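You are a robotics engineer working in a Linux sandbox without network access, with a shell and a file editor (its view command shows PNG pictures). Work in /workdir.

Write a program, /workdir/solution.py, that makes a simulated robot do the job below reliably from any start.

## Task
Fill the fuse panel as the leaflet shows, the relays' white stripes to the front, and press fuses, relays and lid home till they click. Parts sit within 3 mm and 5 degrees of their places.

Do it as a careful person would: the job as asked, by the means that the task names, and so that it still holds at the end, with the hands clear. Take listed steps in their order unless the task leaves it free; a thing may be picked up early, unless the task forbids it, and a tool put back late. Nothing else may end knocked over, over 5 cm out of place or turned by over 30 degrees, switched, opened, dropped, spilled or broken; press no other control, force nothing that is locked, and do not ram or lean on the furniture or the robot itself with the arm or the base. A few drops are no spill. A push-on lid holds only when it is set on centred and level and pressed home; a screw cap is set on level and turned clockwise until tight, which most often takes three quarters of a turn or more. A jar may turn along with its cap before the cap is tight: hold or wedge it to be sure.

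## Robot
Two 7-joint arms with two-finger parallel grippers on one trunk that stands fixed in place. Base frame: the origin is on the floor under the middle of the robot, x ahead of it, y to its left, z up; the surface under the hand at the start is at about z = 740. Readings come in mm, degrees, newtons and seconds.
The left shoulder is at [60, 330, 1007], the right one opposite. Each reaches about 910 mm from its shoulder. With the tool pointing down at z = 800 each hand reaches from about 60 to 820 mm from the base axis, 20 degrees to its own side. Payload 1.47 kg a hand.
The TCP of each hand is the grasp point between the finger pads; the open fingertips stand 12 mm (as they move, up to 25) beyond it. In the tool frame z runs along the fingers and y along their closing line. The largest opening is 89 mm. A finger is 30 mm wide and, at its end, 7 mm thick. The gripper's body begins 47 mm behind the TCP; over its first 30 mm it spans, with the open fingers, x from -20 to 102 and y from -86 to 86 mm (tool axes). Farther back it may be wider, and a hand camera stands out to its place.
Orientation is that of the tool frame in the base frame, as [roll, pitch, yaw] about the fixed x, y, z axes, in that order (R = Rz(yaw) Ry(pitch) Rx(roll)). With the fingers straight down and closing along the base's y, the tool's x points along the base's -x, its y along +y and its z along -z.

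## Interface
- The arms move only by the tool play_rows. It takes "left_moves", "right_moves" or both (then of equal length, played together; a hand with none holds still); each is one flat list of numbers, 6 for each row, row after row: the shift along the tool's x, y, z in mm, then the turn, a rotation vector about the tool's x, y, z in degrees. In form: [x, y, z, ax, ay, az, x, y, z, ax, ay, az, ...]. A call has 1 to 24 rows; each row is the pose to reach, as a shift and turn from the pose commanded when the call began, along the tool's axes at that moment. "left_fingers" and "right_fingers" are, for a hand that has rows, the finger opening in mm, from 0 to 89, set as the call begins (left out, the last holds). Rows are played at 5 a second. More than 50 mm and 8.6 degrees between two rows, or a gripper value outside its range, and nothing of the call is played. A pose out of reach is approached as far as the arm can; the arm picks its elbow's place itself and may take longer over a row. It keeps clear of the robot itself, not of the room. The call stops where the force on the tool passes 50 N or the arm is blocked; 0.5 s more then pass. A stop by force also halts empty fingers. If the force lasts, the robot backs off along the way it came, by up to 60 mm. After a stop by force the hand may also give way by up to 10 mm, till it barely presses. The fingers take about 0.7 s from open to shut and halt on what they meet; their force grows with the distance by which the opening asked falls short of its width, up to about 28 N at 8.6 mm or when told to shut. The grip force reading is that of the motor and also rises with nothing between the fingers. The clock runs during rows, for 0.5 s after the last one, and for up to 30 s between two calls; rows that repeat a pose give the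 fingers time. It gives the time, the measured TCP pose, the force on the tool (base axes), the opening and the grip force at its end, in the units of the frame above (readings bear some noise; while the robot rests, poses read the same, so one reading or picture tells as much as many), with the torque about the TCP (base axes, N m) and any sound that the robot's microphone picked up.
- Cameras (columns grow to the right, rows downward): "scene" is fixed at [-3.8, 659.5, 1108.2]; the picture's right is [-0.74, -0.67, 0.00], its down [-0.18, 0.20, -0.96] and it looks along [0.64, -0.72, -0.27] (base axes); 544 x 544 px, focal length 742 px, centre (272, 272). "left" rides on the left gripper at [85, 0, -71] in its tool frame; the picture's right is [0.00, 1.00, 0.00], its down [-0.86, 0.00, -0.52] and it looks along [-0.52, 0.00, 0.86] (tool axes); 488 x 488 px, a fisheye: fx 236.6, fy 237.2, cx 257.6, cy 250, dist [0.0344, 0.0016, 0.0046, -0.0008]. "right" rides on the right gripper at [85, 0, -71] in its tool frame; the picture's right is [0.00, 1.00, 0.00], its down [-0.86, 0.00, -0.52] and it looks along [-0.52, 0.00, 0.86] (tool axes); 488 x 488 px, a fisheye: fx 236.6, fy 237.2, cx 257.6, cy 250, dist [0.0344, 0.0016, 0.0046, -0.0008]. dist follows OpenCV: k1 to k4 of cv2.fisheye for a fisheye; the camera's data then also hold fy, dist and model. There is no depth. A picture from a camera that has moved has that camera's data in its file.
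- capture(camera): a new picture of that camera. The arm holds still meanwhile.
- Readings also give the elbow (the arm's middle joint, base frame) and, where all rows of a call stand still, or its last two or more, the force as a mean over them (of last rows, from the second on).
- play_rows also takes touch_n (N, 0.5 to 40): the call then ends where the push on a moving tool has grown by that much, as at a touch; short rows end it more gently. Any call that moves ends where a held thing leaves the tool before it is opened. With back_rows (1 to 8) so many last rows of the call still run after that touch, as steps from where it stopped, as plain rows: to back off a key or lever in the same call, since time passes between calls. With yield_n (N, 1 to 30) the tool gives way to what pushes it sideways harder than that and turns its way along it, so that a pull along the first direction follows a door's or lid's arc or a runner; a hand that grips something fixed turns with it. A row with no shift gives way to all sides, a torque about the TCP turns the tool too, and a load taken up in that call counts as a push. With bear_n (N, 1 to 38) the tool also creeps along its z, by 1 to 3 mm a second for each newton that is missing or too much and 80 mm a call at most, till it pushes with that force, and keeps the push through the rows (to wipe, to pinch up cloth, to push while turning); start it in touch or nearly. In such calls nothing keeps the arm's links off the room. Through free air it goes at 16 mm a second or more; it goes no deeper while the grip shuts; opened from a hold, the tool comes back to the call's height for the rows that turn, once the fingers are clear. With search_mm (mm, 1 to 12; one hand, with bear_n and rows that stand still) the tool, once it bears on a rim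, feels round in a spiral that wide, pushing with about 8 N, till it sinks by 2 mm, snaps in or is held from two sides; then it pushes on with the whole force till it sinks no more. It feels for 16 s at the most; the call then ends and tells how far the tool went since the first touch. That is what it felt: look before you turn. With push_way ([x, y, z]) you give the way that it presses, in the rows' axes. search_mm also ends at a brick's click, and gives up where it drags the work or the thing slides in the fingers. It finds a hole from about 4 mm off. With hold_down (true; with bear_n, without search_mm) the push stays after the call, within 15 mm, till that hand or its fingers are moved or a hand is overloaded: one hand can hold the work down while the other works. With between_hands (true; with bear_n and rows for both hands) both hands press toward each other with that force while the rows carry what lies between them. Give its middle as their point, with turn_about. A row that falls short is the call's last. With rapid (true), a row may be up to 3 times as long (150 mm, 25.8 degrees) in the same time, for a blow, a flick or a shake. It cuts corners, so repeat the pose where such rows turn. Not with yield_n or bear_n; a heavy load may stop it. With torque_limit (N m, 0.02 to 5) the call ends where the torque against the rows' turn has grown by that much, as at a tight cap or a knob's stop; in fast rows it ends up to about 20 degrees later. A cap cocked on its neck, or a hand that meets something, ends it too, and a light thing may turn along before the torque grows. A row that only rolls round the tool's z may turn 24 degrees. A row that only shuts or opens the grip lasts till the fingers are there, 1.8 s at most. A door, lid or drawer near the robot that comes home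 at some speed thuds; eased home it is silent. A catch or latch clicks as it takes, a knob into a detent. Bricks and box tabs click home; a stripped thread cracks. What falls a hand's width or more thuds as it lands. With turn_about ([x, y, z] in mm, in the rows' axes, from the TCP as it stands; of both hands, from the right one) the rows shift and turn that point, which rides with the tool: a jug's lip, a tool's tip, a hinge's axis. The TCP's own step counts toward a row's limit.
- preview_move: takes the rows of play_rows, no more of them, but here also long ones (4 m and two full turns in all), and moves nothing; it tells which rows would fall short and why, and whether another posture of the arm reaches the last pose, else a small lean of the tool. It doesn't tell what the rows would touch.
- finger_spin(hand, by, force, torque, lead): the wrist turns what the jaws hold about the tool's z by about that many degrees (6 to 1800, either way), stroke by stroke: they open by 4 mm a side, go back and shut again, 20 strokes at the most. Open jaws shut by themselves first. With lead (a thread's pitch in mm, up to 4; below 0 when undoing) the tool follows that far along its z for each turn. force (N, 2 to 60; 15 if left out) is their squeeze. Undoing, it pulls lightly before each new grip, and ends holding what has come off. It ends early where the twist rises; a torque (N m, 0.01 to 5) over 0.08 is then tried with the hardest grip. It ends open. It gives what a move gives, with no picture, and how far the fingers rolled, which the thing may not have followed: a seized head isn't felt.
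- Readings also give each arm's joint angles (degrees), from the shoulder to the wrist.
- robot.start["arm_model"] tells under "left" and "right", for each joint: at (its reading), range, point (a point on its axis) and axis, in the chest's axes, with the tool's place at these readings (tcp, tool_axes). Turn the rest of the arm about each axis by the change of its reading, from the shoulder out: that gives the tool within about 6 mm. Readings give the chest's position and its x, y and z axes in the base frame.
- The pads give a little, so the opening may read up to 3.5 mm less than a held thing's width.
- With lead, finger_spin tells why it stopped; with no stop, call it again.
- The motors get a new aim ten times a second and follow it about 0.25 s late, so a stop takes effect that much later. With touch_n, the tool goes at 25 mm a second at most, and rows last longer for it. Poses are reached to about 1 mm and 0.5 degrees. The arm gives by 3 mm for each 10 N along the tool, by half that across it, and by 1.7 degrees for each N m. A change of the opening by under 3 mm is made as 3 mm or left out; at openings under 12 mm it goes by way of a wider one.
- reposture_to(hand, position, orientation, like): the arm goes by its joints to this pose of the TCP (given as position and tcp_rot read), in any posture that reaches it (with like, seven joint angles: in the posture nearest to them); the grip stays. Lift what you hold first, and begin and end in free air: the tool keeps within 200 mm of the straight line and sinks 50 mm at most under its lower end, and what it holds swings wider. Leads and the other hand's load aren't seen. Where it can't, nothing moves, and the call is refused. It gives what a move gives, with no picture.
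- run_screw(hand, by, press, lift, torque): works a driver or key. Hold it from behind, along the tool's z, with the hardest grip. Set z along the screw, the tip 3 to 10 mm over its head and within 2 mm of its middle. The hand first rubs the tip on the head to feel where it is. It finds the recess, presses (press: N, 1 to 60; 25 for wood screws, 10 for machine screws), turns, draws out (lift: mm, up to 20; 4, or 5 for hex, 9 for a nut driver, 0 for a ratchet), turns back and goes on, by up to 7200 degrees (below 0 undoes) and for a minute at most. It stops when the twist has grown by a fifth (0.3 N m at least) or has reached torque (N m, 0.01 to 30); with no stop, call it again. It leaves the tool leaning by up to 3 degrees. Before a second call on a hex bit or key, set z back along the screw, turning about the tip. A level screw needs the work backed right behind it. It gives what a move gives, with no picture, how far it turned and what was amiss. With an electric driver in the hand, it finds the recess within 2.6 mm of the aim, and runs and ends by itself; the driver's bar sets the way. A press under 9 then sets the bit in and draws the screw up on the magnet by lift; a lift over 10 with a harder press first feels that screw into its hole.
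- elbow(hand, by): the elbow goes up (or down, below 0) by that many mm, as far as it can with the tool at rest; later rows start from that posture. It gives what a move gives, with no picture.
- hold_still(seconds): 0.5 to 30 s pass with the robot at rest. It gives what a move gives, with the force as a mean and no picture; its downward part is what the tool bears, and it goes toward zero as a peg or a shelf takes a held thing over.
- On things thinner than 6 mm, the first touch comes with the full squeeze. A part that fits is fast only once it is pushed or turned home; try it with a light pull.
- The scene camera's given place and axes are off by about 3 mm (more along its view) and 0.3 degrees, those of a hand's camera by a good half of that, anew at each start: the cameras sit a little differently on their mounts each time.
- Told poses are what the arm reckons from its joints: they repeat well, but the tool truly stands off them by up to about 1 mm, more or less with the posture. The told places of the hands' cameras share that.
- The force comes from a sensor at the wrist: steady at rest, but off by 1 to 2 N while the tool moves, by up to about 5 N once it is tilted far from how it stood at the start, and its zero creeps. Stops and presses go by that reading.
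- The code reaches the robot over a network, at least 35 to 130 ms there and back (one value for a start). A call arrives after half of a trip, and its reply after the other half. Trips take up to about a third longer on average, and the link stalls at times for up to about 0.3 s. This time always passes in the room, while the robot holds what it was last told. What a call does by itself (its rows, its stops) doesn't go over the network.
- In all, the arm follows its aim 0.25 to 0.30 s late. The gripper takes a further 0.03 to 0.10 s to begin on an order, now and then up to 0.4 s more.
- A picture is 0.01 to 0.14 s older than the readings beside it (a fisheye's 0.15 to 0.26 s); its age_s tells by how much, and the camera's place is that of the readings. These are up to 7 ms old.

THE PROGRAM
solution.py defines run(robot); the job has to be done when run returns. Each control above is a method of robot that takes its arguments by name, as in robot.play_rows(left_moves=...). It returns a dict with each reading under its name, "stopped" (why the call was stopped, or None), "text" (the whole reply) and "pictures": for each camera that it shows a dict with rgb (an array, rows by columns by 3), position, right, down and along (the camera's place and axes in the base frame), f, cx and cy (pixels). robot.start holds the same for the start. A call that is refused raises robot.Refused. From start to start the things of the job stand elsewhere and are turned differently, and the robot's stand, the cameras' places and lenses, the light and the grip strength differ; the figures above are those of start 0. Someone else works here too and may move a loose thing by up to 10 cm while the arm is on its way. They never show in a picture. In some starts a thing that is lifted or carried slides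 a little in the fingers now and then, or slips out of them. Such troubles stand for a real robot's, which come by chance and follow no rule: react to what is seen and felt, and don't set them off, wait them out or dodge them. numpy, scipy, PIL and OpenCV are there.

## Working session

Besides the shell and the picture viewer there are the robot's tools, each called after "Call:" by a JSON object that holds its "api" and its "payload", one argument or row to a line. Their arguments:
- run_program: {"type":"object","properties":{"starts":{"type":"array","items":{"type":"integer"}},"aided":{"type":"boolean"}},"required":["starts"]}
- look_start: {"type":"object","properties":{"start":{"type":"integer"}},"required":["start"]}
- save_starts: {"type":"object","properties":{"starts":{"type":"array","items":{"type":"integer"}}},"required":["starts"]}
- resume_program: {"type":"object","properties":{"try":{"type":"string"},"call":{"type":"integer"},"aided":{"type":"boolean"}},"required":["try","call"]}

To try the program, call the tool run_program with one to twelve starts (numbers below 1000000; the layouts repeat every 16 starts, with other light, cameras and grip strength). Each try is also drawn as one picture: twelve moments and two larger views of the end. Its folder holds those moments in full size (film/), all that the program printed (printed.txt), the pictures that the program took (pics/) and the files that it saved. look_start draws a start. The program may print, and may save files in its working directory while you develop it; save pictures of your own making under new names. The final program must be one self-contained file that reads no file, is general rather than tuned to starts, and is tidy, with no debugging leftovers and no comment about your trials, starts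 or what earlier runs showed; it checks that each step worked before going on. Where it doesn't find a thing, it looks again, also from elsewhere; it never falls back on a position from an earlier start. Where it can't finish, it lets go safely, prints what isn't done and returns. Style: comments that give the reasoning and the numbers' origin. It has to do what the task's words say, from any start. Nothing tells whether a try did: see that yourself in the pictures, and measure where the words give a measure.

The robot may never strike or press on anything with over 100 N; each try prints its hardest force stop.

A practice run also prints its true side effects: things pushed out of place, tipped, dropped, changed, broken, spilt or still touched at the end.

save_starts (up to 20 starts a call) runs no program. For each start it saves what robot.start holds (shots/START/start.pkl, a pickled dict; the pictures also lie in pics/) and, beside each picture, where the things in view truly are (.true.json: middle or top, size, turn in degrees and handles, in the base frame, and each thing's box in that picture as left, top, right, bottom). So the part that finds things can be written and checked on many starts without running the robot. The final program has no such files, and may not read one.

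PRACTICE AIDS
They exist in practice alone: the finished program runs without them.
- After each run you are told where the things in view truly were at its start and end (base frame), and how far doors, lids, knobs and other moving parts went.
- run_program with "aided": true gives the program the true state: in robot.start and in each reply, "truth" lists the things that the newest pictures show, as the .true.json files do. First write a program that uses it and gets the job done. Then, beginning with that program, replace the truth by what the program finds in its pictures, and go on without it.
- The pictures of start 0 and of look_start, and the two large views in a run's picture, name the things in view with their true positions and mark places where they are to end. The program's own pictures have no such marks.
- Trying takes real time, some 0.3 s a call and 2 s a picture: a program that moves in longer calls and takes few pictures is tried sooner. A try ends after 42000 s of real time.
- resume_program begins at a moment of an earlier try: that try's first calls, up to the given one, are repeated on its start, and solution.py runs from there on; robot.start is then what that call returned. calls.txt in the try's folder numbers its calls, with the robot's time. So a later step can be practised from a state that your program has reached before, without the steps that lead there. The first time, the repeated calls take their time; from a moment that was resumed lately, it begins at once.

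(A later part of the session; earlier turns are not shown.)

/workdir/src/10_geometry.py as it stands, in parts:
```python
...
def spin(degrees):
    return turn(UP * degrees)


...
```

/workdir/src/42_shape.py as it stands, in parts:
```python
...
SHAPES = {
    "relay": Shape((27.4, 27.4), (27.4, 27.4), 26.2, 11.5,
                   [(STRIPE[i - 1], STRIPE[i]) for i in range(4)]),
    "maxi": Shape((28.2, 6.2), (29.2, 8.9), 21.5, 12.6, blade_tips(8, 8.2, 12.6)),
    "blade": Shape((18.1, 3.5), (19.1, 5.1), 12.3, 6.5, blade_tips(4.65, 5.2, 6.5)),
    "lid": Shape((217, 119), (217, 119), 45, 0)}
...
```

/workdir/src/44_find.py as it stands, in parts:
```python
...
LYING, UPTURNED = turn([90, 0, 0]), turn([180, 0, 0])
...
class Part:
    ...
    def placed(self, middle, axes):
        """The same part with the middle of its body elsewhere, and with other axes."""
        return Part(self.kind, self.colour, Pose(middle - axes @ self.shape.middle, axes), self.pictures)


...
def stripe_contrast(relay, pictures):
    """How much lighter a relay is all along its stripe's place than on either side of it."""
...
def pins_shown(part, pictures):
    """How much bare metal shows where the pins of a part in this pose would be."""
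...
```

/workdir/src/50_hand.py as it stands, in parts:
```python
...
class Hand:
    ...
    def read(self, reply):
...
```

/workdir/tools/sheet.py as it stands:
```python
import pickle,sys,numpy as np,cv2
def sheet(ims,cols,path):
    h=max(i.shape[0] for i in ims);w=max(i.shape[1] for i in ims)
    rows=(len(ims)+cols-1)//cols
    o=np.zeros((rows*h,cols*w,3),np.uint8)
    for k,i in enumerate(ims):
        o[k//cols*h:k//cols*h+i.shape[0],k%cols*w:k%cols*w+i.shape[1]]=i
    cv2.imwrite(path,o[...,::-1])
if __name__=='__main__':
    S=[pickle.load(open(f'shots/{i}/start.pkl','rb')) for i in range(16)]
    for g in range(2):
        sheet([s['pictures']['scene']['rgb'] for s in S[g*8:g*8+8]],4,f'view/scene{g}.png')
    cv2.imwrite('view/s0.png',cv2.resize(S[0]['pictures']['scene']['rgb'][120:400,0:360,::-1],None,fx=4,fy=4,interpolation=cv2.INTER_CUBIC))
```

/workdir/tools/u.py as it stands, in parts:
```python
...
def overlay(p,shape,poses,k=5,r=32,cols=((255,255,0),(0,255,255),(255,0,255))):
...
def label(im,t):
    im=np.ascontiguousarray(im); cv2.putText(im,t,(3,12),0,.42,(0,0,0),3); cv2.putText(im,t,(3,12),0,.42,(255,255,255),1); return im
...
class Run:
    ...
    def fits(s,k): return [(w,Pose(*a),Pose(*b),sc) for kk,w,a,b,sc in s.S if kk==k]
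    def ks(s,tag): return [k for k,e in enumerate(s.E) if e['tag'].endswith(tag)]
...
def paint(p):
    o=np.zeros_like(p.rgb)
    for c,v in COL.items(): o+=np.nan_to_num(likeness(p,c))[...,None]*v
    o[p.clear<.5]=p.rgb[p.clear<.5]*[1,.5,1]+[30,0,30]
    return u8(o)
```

```bash
cd /workdir && cut -c1-230 runs/029_start0/printed.txt | head -90; ls runs/029_start0
```

```text
[0 0s] survey 0
[23 36s] calib left -0.15 1.47 3.02 0.02 -0.21 -0.03 639.1 -31.3 776.0 -90.00
[35 52s] calib right 1.12 0.12 -0.66 0.09 -0.20 0.04 639.8 -30.9 776.0 -90.18
[35 52s] ===== relay grey -66 30.3
[46 64s] examine #14 576 -400 [0.43, 0.43, 0.19, 0.18] None
[54 71s] examine #17 468 -306 [0.51, 0.61, 0.37, 0.24] at 468.0 -312.9 758.4 yaw -97 tilt 0 | err 0.0 -0.9 -0.6 yaw -98.0 tilt 0
[60 82s] picked #18 right lean 10 head -7 [0.48] w 28.1 at 468.3 -312.6 758.5 yaw -98 tilt 0 | err 0.3 -0.6 -0.5 yaw -98.0 tilt 0 q -2 -0 5 151 -5 19 14
[63 86s] measure #19 [0.55] tip moved 0.3 -0.0 0.8 turn 0.1 2.4 -0.1 at 490.3 35.6 836.1 yaw -90 tilt 3 | err -0.7 -0.4 -1.9 yaw -90.0 tilt 1
[66 90s]   panel #20 ('0.0 0.0 0.1', np.float64(-0.1))
[87 107s] press True True xy 0.2 -0.1 | 7.1/0 6.5/3 5.9/4 5.6/6 5.3/8 4.9/8 4.5/10 3.5/12 3.2/14 3.0/17 2.7/19 2.4/21 1.9/22 -1.8/21 -1.8/5 -1.8/2 side 4.2
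[89 110s] ===== relay black 0 30.3
[100 122s] examine #23 576 -400 [0.49, 0.41, 0.19, 0.19] at 575.6 -398.9 753.7 yaw 25 tilt 90 | err -0.4 -0.9 -0.3 yaw 116.0 tilt 90
[110 138s] picked #26 right lean 5 head -65 [0.64] w 28.1 at 575.3 -399.0 753.7 yaw 26 tilt 90 | err -0.7 -1.0 -0.3 yaw 116.0 tilt 90 q -14 22 8 118 -12 38 67
black relay: it slipped out of the fingers
[126 161s] examine #29 547 -443 [0.52, 0.48, 0.2, 0.15] at 546.1 -444.9 754.1 yaw 170 tilt 90 | err 0.1 -0.9 0.1 yaw -100.0 tilt 90
[136 178s] picked #32 right lean -30 head 80 [0.81] w 28.1 at 546.2 -445.0 753.8 yaw 169 tilt 90 | err 0.2 -1.0 -0.2 yaw -100.0 tilt 90 q -25 27 27 115 -51 59 -46
[143 193s] put down 605 -435 lean 60 head -11 q -81 26 67 137 -164 29 143
[156 208s] examine #35 605 -437 [0.54, 0.59, 0.29, 0.16] at 606.3 -437.3 758.8 yaw 169 tilt 0 | err 0.3 -1.3 -0.2 yaw 169.0 tilt 0
[162 220s] picked #36 right lean 10 head -101 [0.73] w 28.1 at 605.8 -437.1 758.6 yaw 169 tilt 0 | err -0.2 -1.1 -0.4 yaw 169.0 tilt 0 q 8 29 -18 107 -2 46 94
[165 226s] measure #37 [0.49] tip moved -1.4 0.2 0.1 turn 0.0 1.3 0.0 at 488.1 -30.2 835.7 yaw -90 tilt 1 | err 0.1 -0.2 -0.3 yaw -90.0 tilt 2
[168 229s]   panel #38 ('0.2 -0.3 -0.1', np.float64(-0.02))
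[190 247s] press True True xy 0.6 0.0 | 9.9/1 9.7/4 7.8/3 7.7/5 7.3/6 6.6/8 6.5/9 6.0/11 4.9/13 4.6/16 4.4/18 3.9/20 3.5/22 3.3/25 3.1/26 2.9/29 -2.0/26 -1.8/7 -1.8/1 side 4.6
[192 250s] ===== relay green 66 30.3
[201 258s] examine #41 444 -158 [0.92, 0.92, 0.41, 0.19] at 446.4 -158.4 758.4 yaw -121 tilt 0 | err 0.4 -1.4 -0.6 yaw -120.0 tilt 0
[207 270s] picked #42 right lean 10 head -32 [0.89] w 28.1 at 446.0 -157.8 758.6 yaw -120 tilt 0 | err 0.0 -0.8 -0.4 yaw -120.0 tilt 0 q 13 5 13 143 -19 29 74
green relay: it slipped out of the fingers
[219 282s] examine #45 442 -122 [0.69, 0.89, 0.23, 0.2] at 442.3 -124.1 758.5 yaw -104 tilt 0 | err 0.3 -0.1 -0.5 yaw -104.0 tilt 0
[225 293s] picked #46 right lean 10 head -14 [0.63] w 28.1 at 441.5 -124.7 758.7 yaw -104 tilt 0 | err -0.5 -0.7 -0.3 yaw -104.0 tilt 0 q 20 5 10 142 -17 27 59
[228 296s] measure #47 [0.74] tip moved -7.2 0.1 2.2 turn -0.3 -15.2 0.1 at 438.3 -96.5 830.4 yaw -91 tilt 15 | err -1.7 -0.5 -4.6 yaw -90.0 tilt 1
[231 300s]   panel #48 ('0.4 -0.1 0.2', np.float64(0.06))
[259 322s] press False True xy -0.1 -0.1 | 7.6/-0 7.1/2 7.1/4 7.1/7 7.1/8 7.1/9 7.1/13 7.1/16 7.1/20 7.0/20 7.0/24 7.0/25 6.9/29 6.8/30 6.5/33 6.2/35 4.9/36 2.5/36 0.2/34 -3.0/32 -5.2/35 -4.5/9 -6.1/2 15.5/0 side 6.1
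[262 326s] measure #49 [0.72] tip moved -3.6 0.2 -0.8 turn 0.2 -7.4 -0.0 at 488.5 -95.8 831.3 yaw -90 tilt 7 | err -2.5 0.2 -15.7 yaw -90.0 tilt 3
[265 329s]   panel #50 ('0.4 0.0 0.9', np.float64(0.15))
[280 341s] press False False xy -0.7 -0.3 | -5.0/0 16.3/0 side 0.5
[295 353s] press False False xy -0.6 -0.1 | -4.8/-0 16.3/-0 side 0.4
[309 365s] press False False xy -0.4 0.1 | -4.1/0 17.4/0 side 0.3
[323 376s] press False False xy -0.8 0.5 | -4.1/-0 16.8/-0 side 0.9
[338 388s] press False False xy 0.2 0.0 | -4.9/-0 16.3/-0 side 0.3
[352 400s] press False False xy -0.3 -0.1 | -3.1/0 16.6/-0 side 0.4
[367 412s] press False False xy -0.2 -0.1 | -5.5/0 17.2/0 side 0.4
[382 424s] press False False xy -0.8 0.4 | -5.6/0 16.3/0 side 0.3
[397 436s] press False False xy 0.1 -0.1 | -5.1/-0 16.5/0 side 0.4
[411 448s] press False False xy -0.5 -0.4 | -3.7/0 16.9/0 side 0.5
[426 460s] press False False xy -0.1 0.0 | -5.3/0 17.0/0 side 0.4
[429 463s] measure #51 [0.66] tip moved 0.3 0.2 -0.3 turn 0.2 -0.7 -0.0 at 489.7 -97.0 833.2 yaw -90 tilt 1 | err -0.3 -1.0 -15.8 yaw -90.0 tilt 5
[432 467s]   panel #52 ('0.1 0.4 0.3', np.float64(0.17))
[446 478s] press False False xy 0.2 -0.5 | -4.0/0 16.3/-0 side 0.4
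[461 490s] press False False xy 0.1 -0.2 | -4.9/-0 17.0/-0 side 0.3
[475 502s] press False False xy 0.2 -0.5 | -4.3/-0 16.6/-0 side 0.3
[490 514s] press False False xy -0.0 -0.6 | -4.1/0 16.9/0 side 0.3
[504 525s] press False False xy -0.2 -0.2 | -4.1/0 17.0/0 side 0.4
[519 537s] press False False xy -0.7 -0.5 | -5.0/0 16.1/0 side 0.5
[533 548s] press False False xy -0.1 -0.1 | -3.2/0 16.5/-0 side 0.5
[547 560s] press False False xy -0.7 -0.3 | -4.1/0 17.1/0 side 0.2
[562 572s] press False False xy -0.4 0.8 | -4.8/0 16.6/-0 side 0.3
[576 584s] press False False xy 0.3 -0.0 | -3.9/0 16.8/0 side 0.4
[590 595s] press False False xy -0.2 0.0 | -4.0/0 16.5/0 side 0.2
green relay: it does not click into its place
Stopped: the table is not where it should be set down. Not fitted: green relay, green maxi, blue maxi, red blade, orange blade, yellow blade, blue blade, blue blade, white blade, red blade, yellow blade, black lid
[598 609s] end real 641 pictures 52
Traceback (most recent call last):
  File "solution.py", line 1447, in run
    try: _run(_G['r'])
         ~~~~^^^^^^^^^
  File "solution.py", line 1355, in run
    hand.park()
    ~~~~~~~~~^^
  File "solution.py", line 850, in park
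    self.travel(rest)
    ~~~~~~~~~~~^^^^^^
  File "solution.py", line 819, in travel
    self.move(self.raised(goal), fingers, step=30 if self.load else 40)
    ~~~~~~~~~^^^^^^^^^^^^^^^^^^^^^^^^^^^^^^^^^^^^^^^^^^^^^^^^^^^^^^^^^^
  File "solution.py", line 797, in move
    self.play((poses + poses[-1:])[:24], fingers)
    ~~~~~~~~~^^^^^^^^^^^^^^^^^^^^^^^^^^^^^^^^^^^^
  File "solution.py", line 1402, in g
    o=f(*a,**k)
  File "solution.py", line 791, in play
    raise Trouble("it slipped out of the fingers")
<run_path>.Trouble: it slipped out of the fingers
P.pkl
S.pkl
calls.txt
film
film.png
pics
printed.txt
solution.py
```

```bash
cd /workdir && cat > tools/v_measure.py <<'E'
exec(open('/workdir/tools/u.py').read())
ims=[]
for n in sys.argv[1:]:
    R=Run(n)
    for k in R.ks('measure'):
        p=R[k]; kind=p.e['step'][0]; F=R.fits(k)
        poses=[F[1][2],F[0][1],F[0][2]]
        ims.append(label(overlay(p,SHAPES[kind],poses[:2],k=3,r=55),'%s #%d %s %.2f'%(n,k,p.e['step'][1],F[0][3])))
print(len(ims))
rows=[np.hstack(ims[i:i+5]+[np.zeros_like(ims[0])]*(5-len(ims[i:i+5]))) for i in range(0,len(ims),5)]
cv2.imwrite('/workdir/view/m.png',np.vstack(rows)[...,::-1])
E
python3 tools/v_measure.py 028_start0 029_start0 029_start9
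```

```text
11
```

View /workdir/view/m.png

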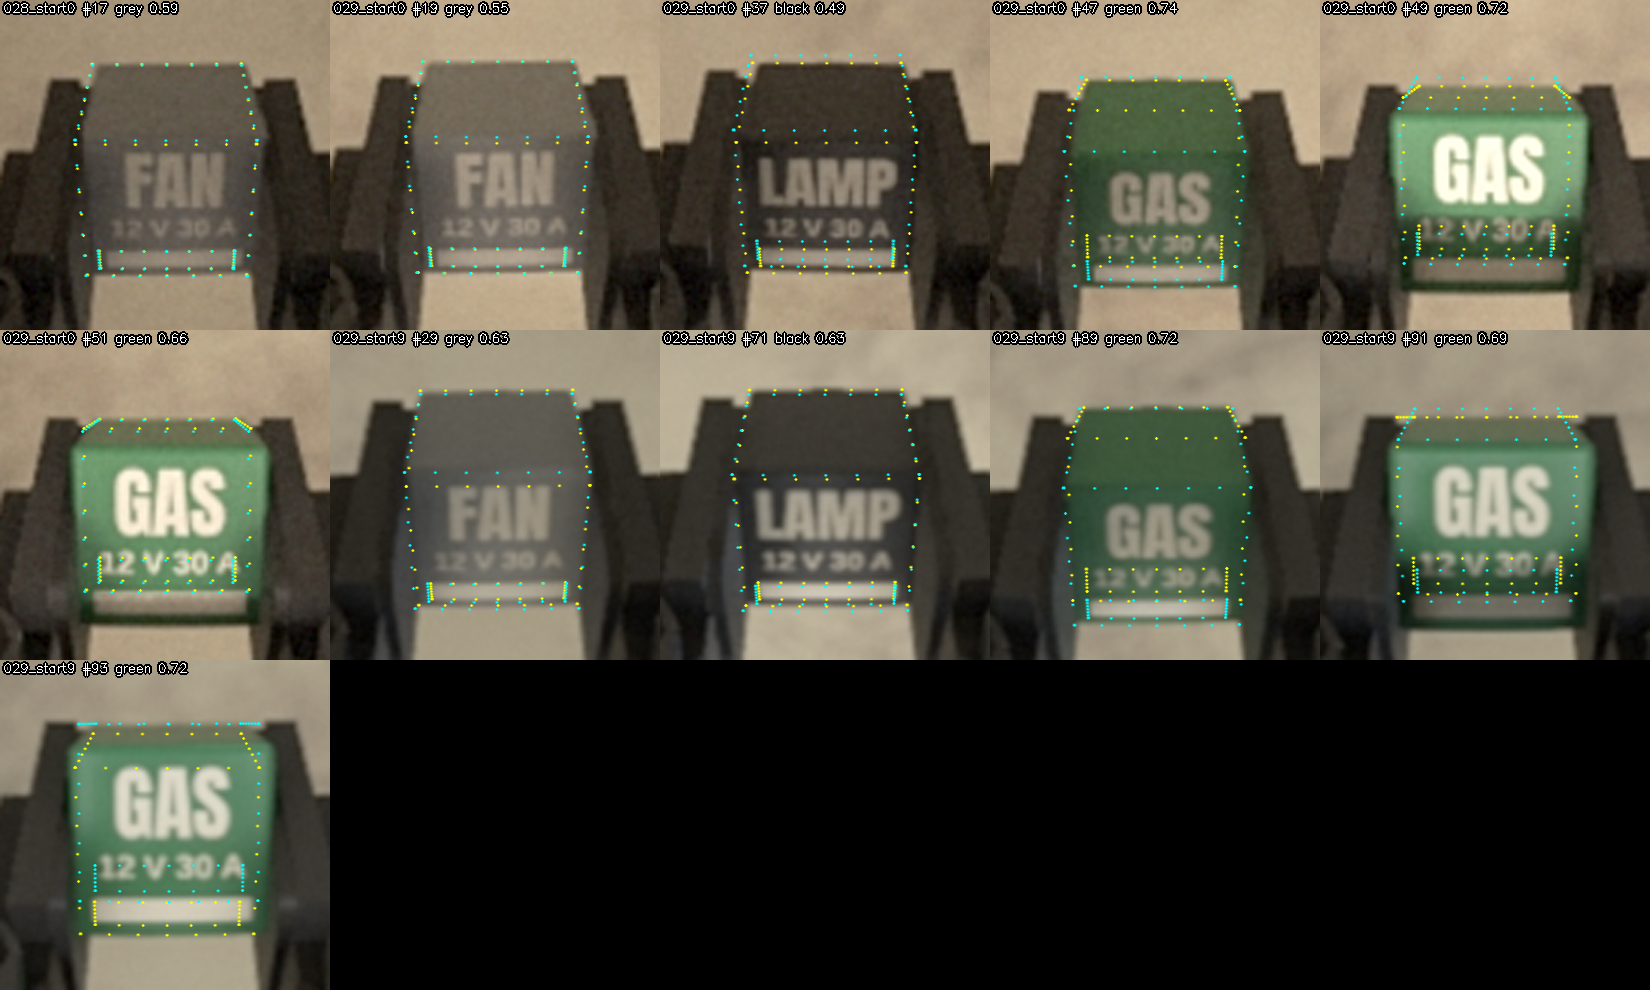

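```bash
cd /workdir && grep -nE "press|!|measure|slipped|=====|put down" runs/029_start9/printed.txt | cut -c1-330 | head -48; grep -n -B1 -A1 -i "block" runs/029_start9/calls.txt | cut -c1-200 | head -20
```

```text
4:[34 52s] ===== relay grey -66 30.3
7:[66 97s] put down 535 -400 lean 5 head 52 q -25 9 16 126 3 43 -64
10:[94 143s] put down 605 -400 lean 60 head -37 q 77 57 -72 146 4 -21 66
13:[115 176s] measure #29 [0.63] tip moved 2.1 0.0 1.7 turn 0.2 7.1 -0.2 at 541.0 -64.3 832.9 yaw -90 tilt 7 | err 0.0 -0.3 -2.1 yaw -90.0 tilt 1
15:[144 202s] press True True xy 0.1 0.4 | 10.2/1 10.2/3 10.2/4 7.2/2 6.7/4 6.7/6 6.5/9 5.8/11 5.8/13 4.8/14 4.8/17 4.8/19 4.7/22 4.4/23 4.3/25 4.1/29 3.9/31 3.7/32 2.6/34 1.6/35 -3.0/32 -3.0/9 -3.0/2 side 4.3
16:[147 207s] ===== relay black 0 30.3
21:black relay: it slipped out of the fingers
24:[219 314s] put down 570 -225 lean 60 head -18 q 62 10 -40 141 -116 35 151
27:[250 363s] put down 570 -295 lean 5 head -56 q 15 14 -9 119 -3 45 64
30:[282 413s] put down 570 -365 lean 60 head 26 q -9 6 -6 143 117 41 -148
33:black relay: it slipped out of the fingers
36:[330 480s] measure #71 [0.63] tip moved 1.3 0.1 1.6 turn 0.1 3.9 -0.0 at 541.1 -130.8 834.1 yaw -90 tilt 4 | err 0.1 -0.8 -1.9 yaw -90.0 tilt 1
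38:[355 503s] press True True xy 0.3 0.1 | 8.7/1 7.4/2 6.6/5 6.4/6 6.1/8 5.9/8 5.5/10 4.5/12 4.4/14 4.0/17 3.6/18 3.3/21 3.1/24 2.8/26 2.3/29 -2.1/25 -1.9/6 -1.8/1 side 4.4
39:[357 507s] ===== relay green 66 30.3
42:[386 554s] put down 605 -400 lean 5 head 83 q -47 29 43 106 -18 54 -79
45:[414 599s] put down 605 -470 lean 60 head -14 q -82 26 64 135 -165 28 144
48:[437 634s] measure #89 [0.72] tip moved -6.4 -0.0 2.0 turn -0.1 -15.8 -0.0 at 538.7 -196.6 831.4 yaw -90 tilt 16 | err -1.3 -0.6 -4.6 yaw -90.0 tilt 0
50:[464 658s]    ! right stopped in row 1 (right hand): the arm was blocked; the commanded pose is now the measured one q 6 35 4 106 -32 12 39
51:[483 674s] press False True xy 0.2 0.3 | 5.6/1 5.9/4 5.7/6 5.7/7 5.7/9 5.7/12 5.7/14 5.7/17 5.7/20 5.5/22 5.5/25 5.5/28 5.4/29 5.4/33 5.4/35 4.6/36 3.3/36 0.7/1 0.7/4 0.7/7 0.7/9 0.6/13 0.6/16 0.6/18 0.6/20 0.5/22 0.6/24 0.6/28 0.5/29 0.4/32 -0.1/34 -1.3/34 -5.0/30 -5.9/12 -5.8/3 -5.8/1 16.8/-0 side 7.1
52:[486 678s] measure #91 [0.69] tip moved -1.2 -0.0 -5.1 turn -0.0 -11.1 0.0 at 540.2 -197.2 837.1 yaw -90 tilt 11 | err 0.2 -0.2 -9.9 yaw -90.0 tilt 3
54:[516 705s]    ! right stopped in row 1 (right hand): the arm was blocked (hand on something outside); the commanded pose is now the measured one q 30 39 -26 110 -51 -10 68
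55:[533 720s] press False True xy 0.3 -0.4 | 0.1/0 0.1/3 0.1/6 0.1/6 0.0/8 0.0/11 0.0/13 0.0/17 -0.1/19 -0.2/22 -0.3/24 -0.5/28 -0.7/30 -0.7/32 -0.9/35 -0.9/38 -1.0/42 -0.9/3 -0.9/5 -1.0/9 -1.0/12 -1.0/15 -1.1/17 -1.1/20 -1.1/23 -1.2/25 -1.2/29 -1.2/31 -1.3/35 -1.1/37 -1.2/40 -1.2/43 -0.3/8 -0.3/1 16.8/-0 side 4.4
56:[536 723s] measure #93 [0.72] tip moved 0.7 -0.2 -0.2 turn -0.1 10.2 -0.0 at 537.3 -196.1 839.4 yaw -90 tilt 10 | err -0.7 -0.1 -10.6 yaw -90.0 tilt 6
58:[565 750s]    ! right stopped in row 1 (right hand): the arm was blocked (hand on something outside); the commanded pose is now the measured one q 16 36 -5 107 -18 7 30
59:[580 762s]    ! right stopped in row 1 (right hand): the arm was blocked (hand on something outside); the commanded pose is now the measured one q 20 36 -10 109 -19 3 32
60:[588 770s] press False True xy -0.0 0.0 | 0.9/0 0.9/3 0.9/5 0.8/7 0.8/9 0.7/11 0.6/14 0.5/16 0.5/19 0.4/22 0.2/23 0.1/27 -0.0/28 -0.0/32 -0.2/33 -0.1/36 -0.9/37 -0.9/4 -1.0/5 -1.0/8 -1.0/11 -1.1/14 -1.1/16 -1.1/20 -1.1/21 -1.1/24 -1.1/26 -1.3/28 -1.4/31 -1.4/34 -1.4/38 -1.4/38 -1.0/5 -1.0/6 -1.0/9 -1.0/12 -1.1/15 -1.1/17 -1.0
```

```bash
cd /workdir && sed -n 16,35p runs/029_start9/printed.txt | cut -c1-200; cat > tools/v_ex.py <<'E'
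exec(open('/workdir/tools/u.py').read())
R=Run(sys.argv[1]); rows=[]
for k in map(int,sys.argv[2:]):
    ps=[R[j] for j in range(k-2,k+1)]; kind,colour=ps[-1].e['step'][:2]
    pose=[f for f in R.fits(k) if f[0]=='refine'][-1][2]
    part=Part(kind,colour,pose)
    turns=[spin(a)@pose.R for a in (0,90,180,270)]
    print(k,part.middle,'stripe',np.array([stripe_contrast(part.placed(part.middle,a),ps) for a in turns]),'pins',np.array([pins_shown(part.placed(part.middle,a@LYING),ps) for a in turns]),pins_shown(part.placed(part.middle,pose.R@UPTURNED),ps))
    row=[label(overlay(p,part.shape,[pose],k=3,r=45),'#%d'%p.k) for p in ps]
    for p in ps:
        q=p.rgb; p.rgb=paint(p).astype(np.float32); row.append(overlay(p,part.shape,[pose],k=3,r=45)); p.rgb=q
    rows.append(np.hstack(row))
cv2.imwrite('/workdir/view/m.png',np.vstack(rows)[...,::-1])
E
python3 tools/v_ex.py 029_start9 40 44
```

```text
[147 207s] ===== relay black 0 30.3
[158 219s] examine #33 609 -475 [0.6, 0.52, 0.17, 0.17] at 608.3 -476.8 753.9 yaw 148 tilt 90 | err 0.3 -0.8 -0.1 yaw -123.0 tilt 90
black relay: it is no longer where it was seen
[183 253s] examine #40 556 -397 [0.04, 0.58, 0.51, 0.2, 0.17] at 553.7 -390.3 748.3 yaw 152 tilt 0 | err 2.7 4.7 -5.7 yaw -118.0 tilt 90
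[189 267s] picked #41 right lean 10 head -118 [0.64] w 28.4 at 554.2 -388.8 748.3 yaw 153 tilt 0 | err 3.2 6.2 -5.7 yaw -118.0 tilt 90 q 19 24 -24 118 0 45 114
black relay: it slipped out of the fingers
[202 282s] examine #44 540 -292 [0.72, 0.7, 0.18, 0.12] at 539.9 -292.4 760.4 yaw -61 tilt 180
[212 299s] picked #47 right lean -30 head -61 [0.57] w 28.0 at 539.2 -291.1 759.8 yaw -60 tilt 180 q 12 31 -21 106 37 70 31
[219 314s] put down 570 -225 lean 60 head -18 q 62 10 -40 141 -116 35 151
[232 331s] examine #50 570 -225 [0.57, 0.57, 0.19, 0.17] at 565.7 -223.5 754.2 yaw 73 tilt 90 | err 0.7 -0.5 0.2 yaw 71.0 tilt 90
[243 349s] picked #53 right lean 5 head -18 [0.52] w 28.4 at 565.1 -223.2 754.3 yaw 72 tilt 90 | err 0.1 -0.2 0.3 yaw 71.0 tilt 90 q 14 21 -2 121 -3 34 33
[250 363s] put down 570 -295 lean 5 head -56 q 15 14 -9 119 -3 45 64
[261 375s] examine #56 567 -293 [0.61, 0.6, 0.19, 0.17] at 566.4 -290.5 753.5 yaw 34 tilt 90 | err 0.4 -0.5 -0.5 yaw 35.0 tilt 90
[275 397s] picked #60 right lean -30 head -56 [0.62, 0.65] w 28.0 at 564.9 -288.7 754.0 yaw 35 tilt 90 | err -1.1 1.3 -0.0 yaw 35.0 tilt 90 q 4 36 -12 96 31 73 33
[282 413s] put down 570 -365 lean 60 head 26 q -9 6 -6 143 117 41 -148
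[295 428s] examine #63 570 -364 [0.66, 0.69, 0.28, 0.17] at 570.4 -364.1 758.2 yaw 116 tilt 0 | err 0.4 -0.1 -0.8 yaw 116.0 tilt 0
[305 444s] picked #66 right lean 5 head -64 [0.76] w 28.0 at 569.3 -363.6 758.0 yaw 117 tilt 0 | err -0.7 0.4 -1.0 yaw 116.0 tilt 0 q -2 19 -0 121 -7 38 68
black relay: it slipped out of the fingers
[321 463s] examine #69 572 -295 [0.52, 0.64, 0.37, 0.2] at 572.0 -295.3 758.9 yaw -176 tilt 0 | err 0.0 -0.3 -0.1 yaw -176.0 tilt 0
[327 476s] picked #70 right lean 10 head -86 [0.71] w 28.0 at 570.8 -294.2 758.6 yaw -175 tilt 0 | err -1.2 0.8 -0.4 yaw -176.0 tilt 0 q 11 21 -4 117 -12 43 102
40 [ 553.69 -390.27  754.05] stripe [0.   0.   0.07 0.12] pins [0.05 0.01 0.07 1.21] 0.49321535
44 [ 539.88 -292.42  754.62] stripe [0.   0.07 0.01 0.  ] pins [0.04 0.05 0.03 0.04] 0.5383813
```

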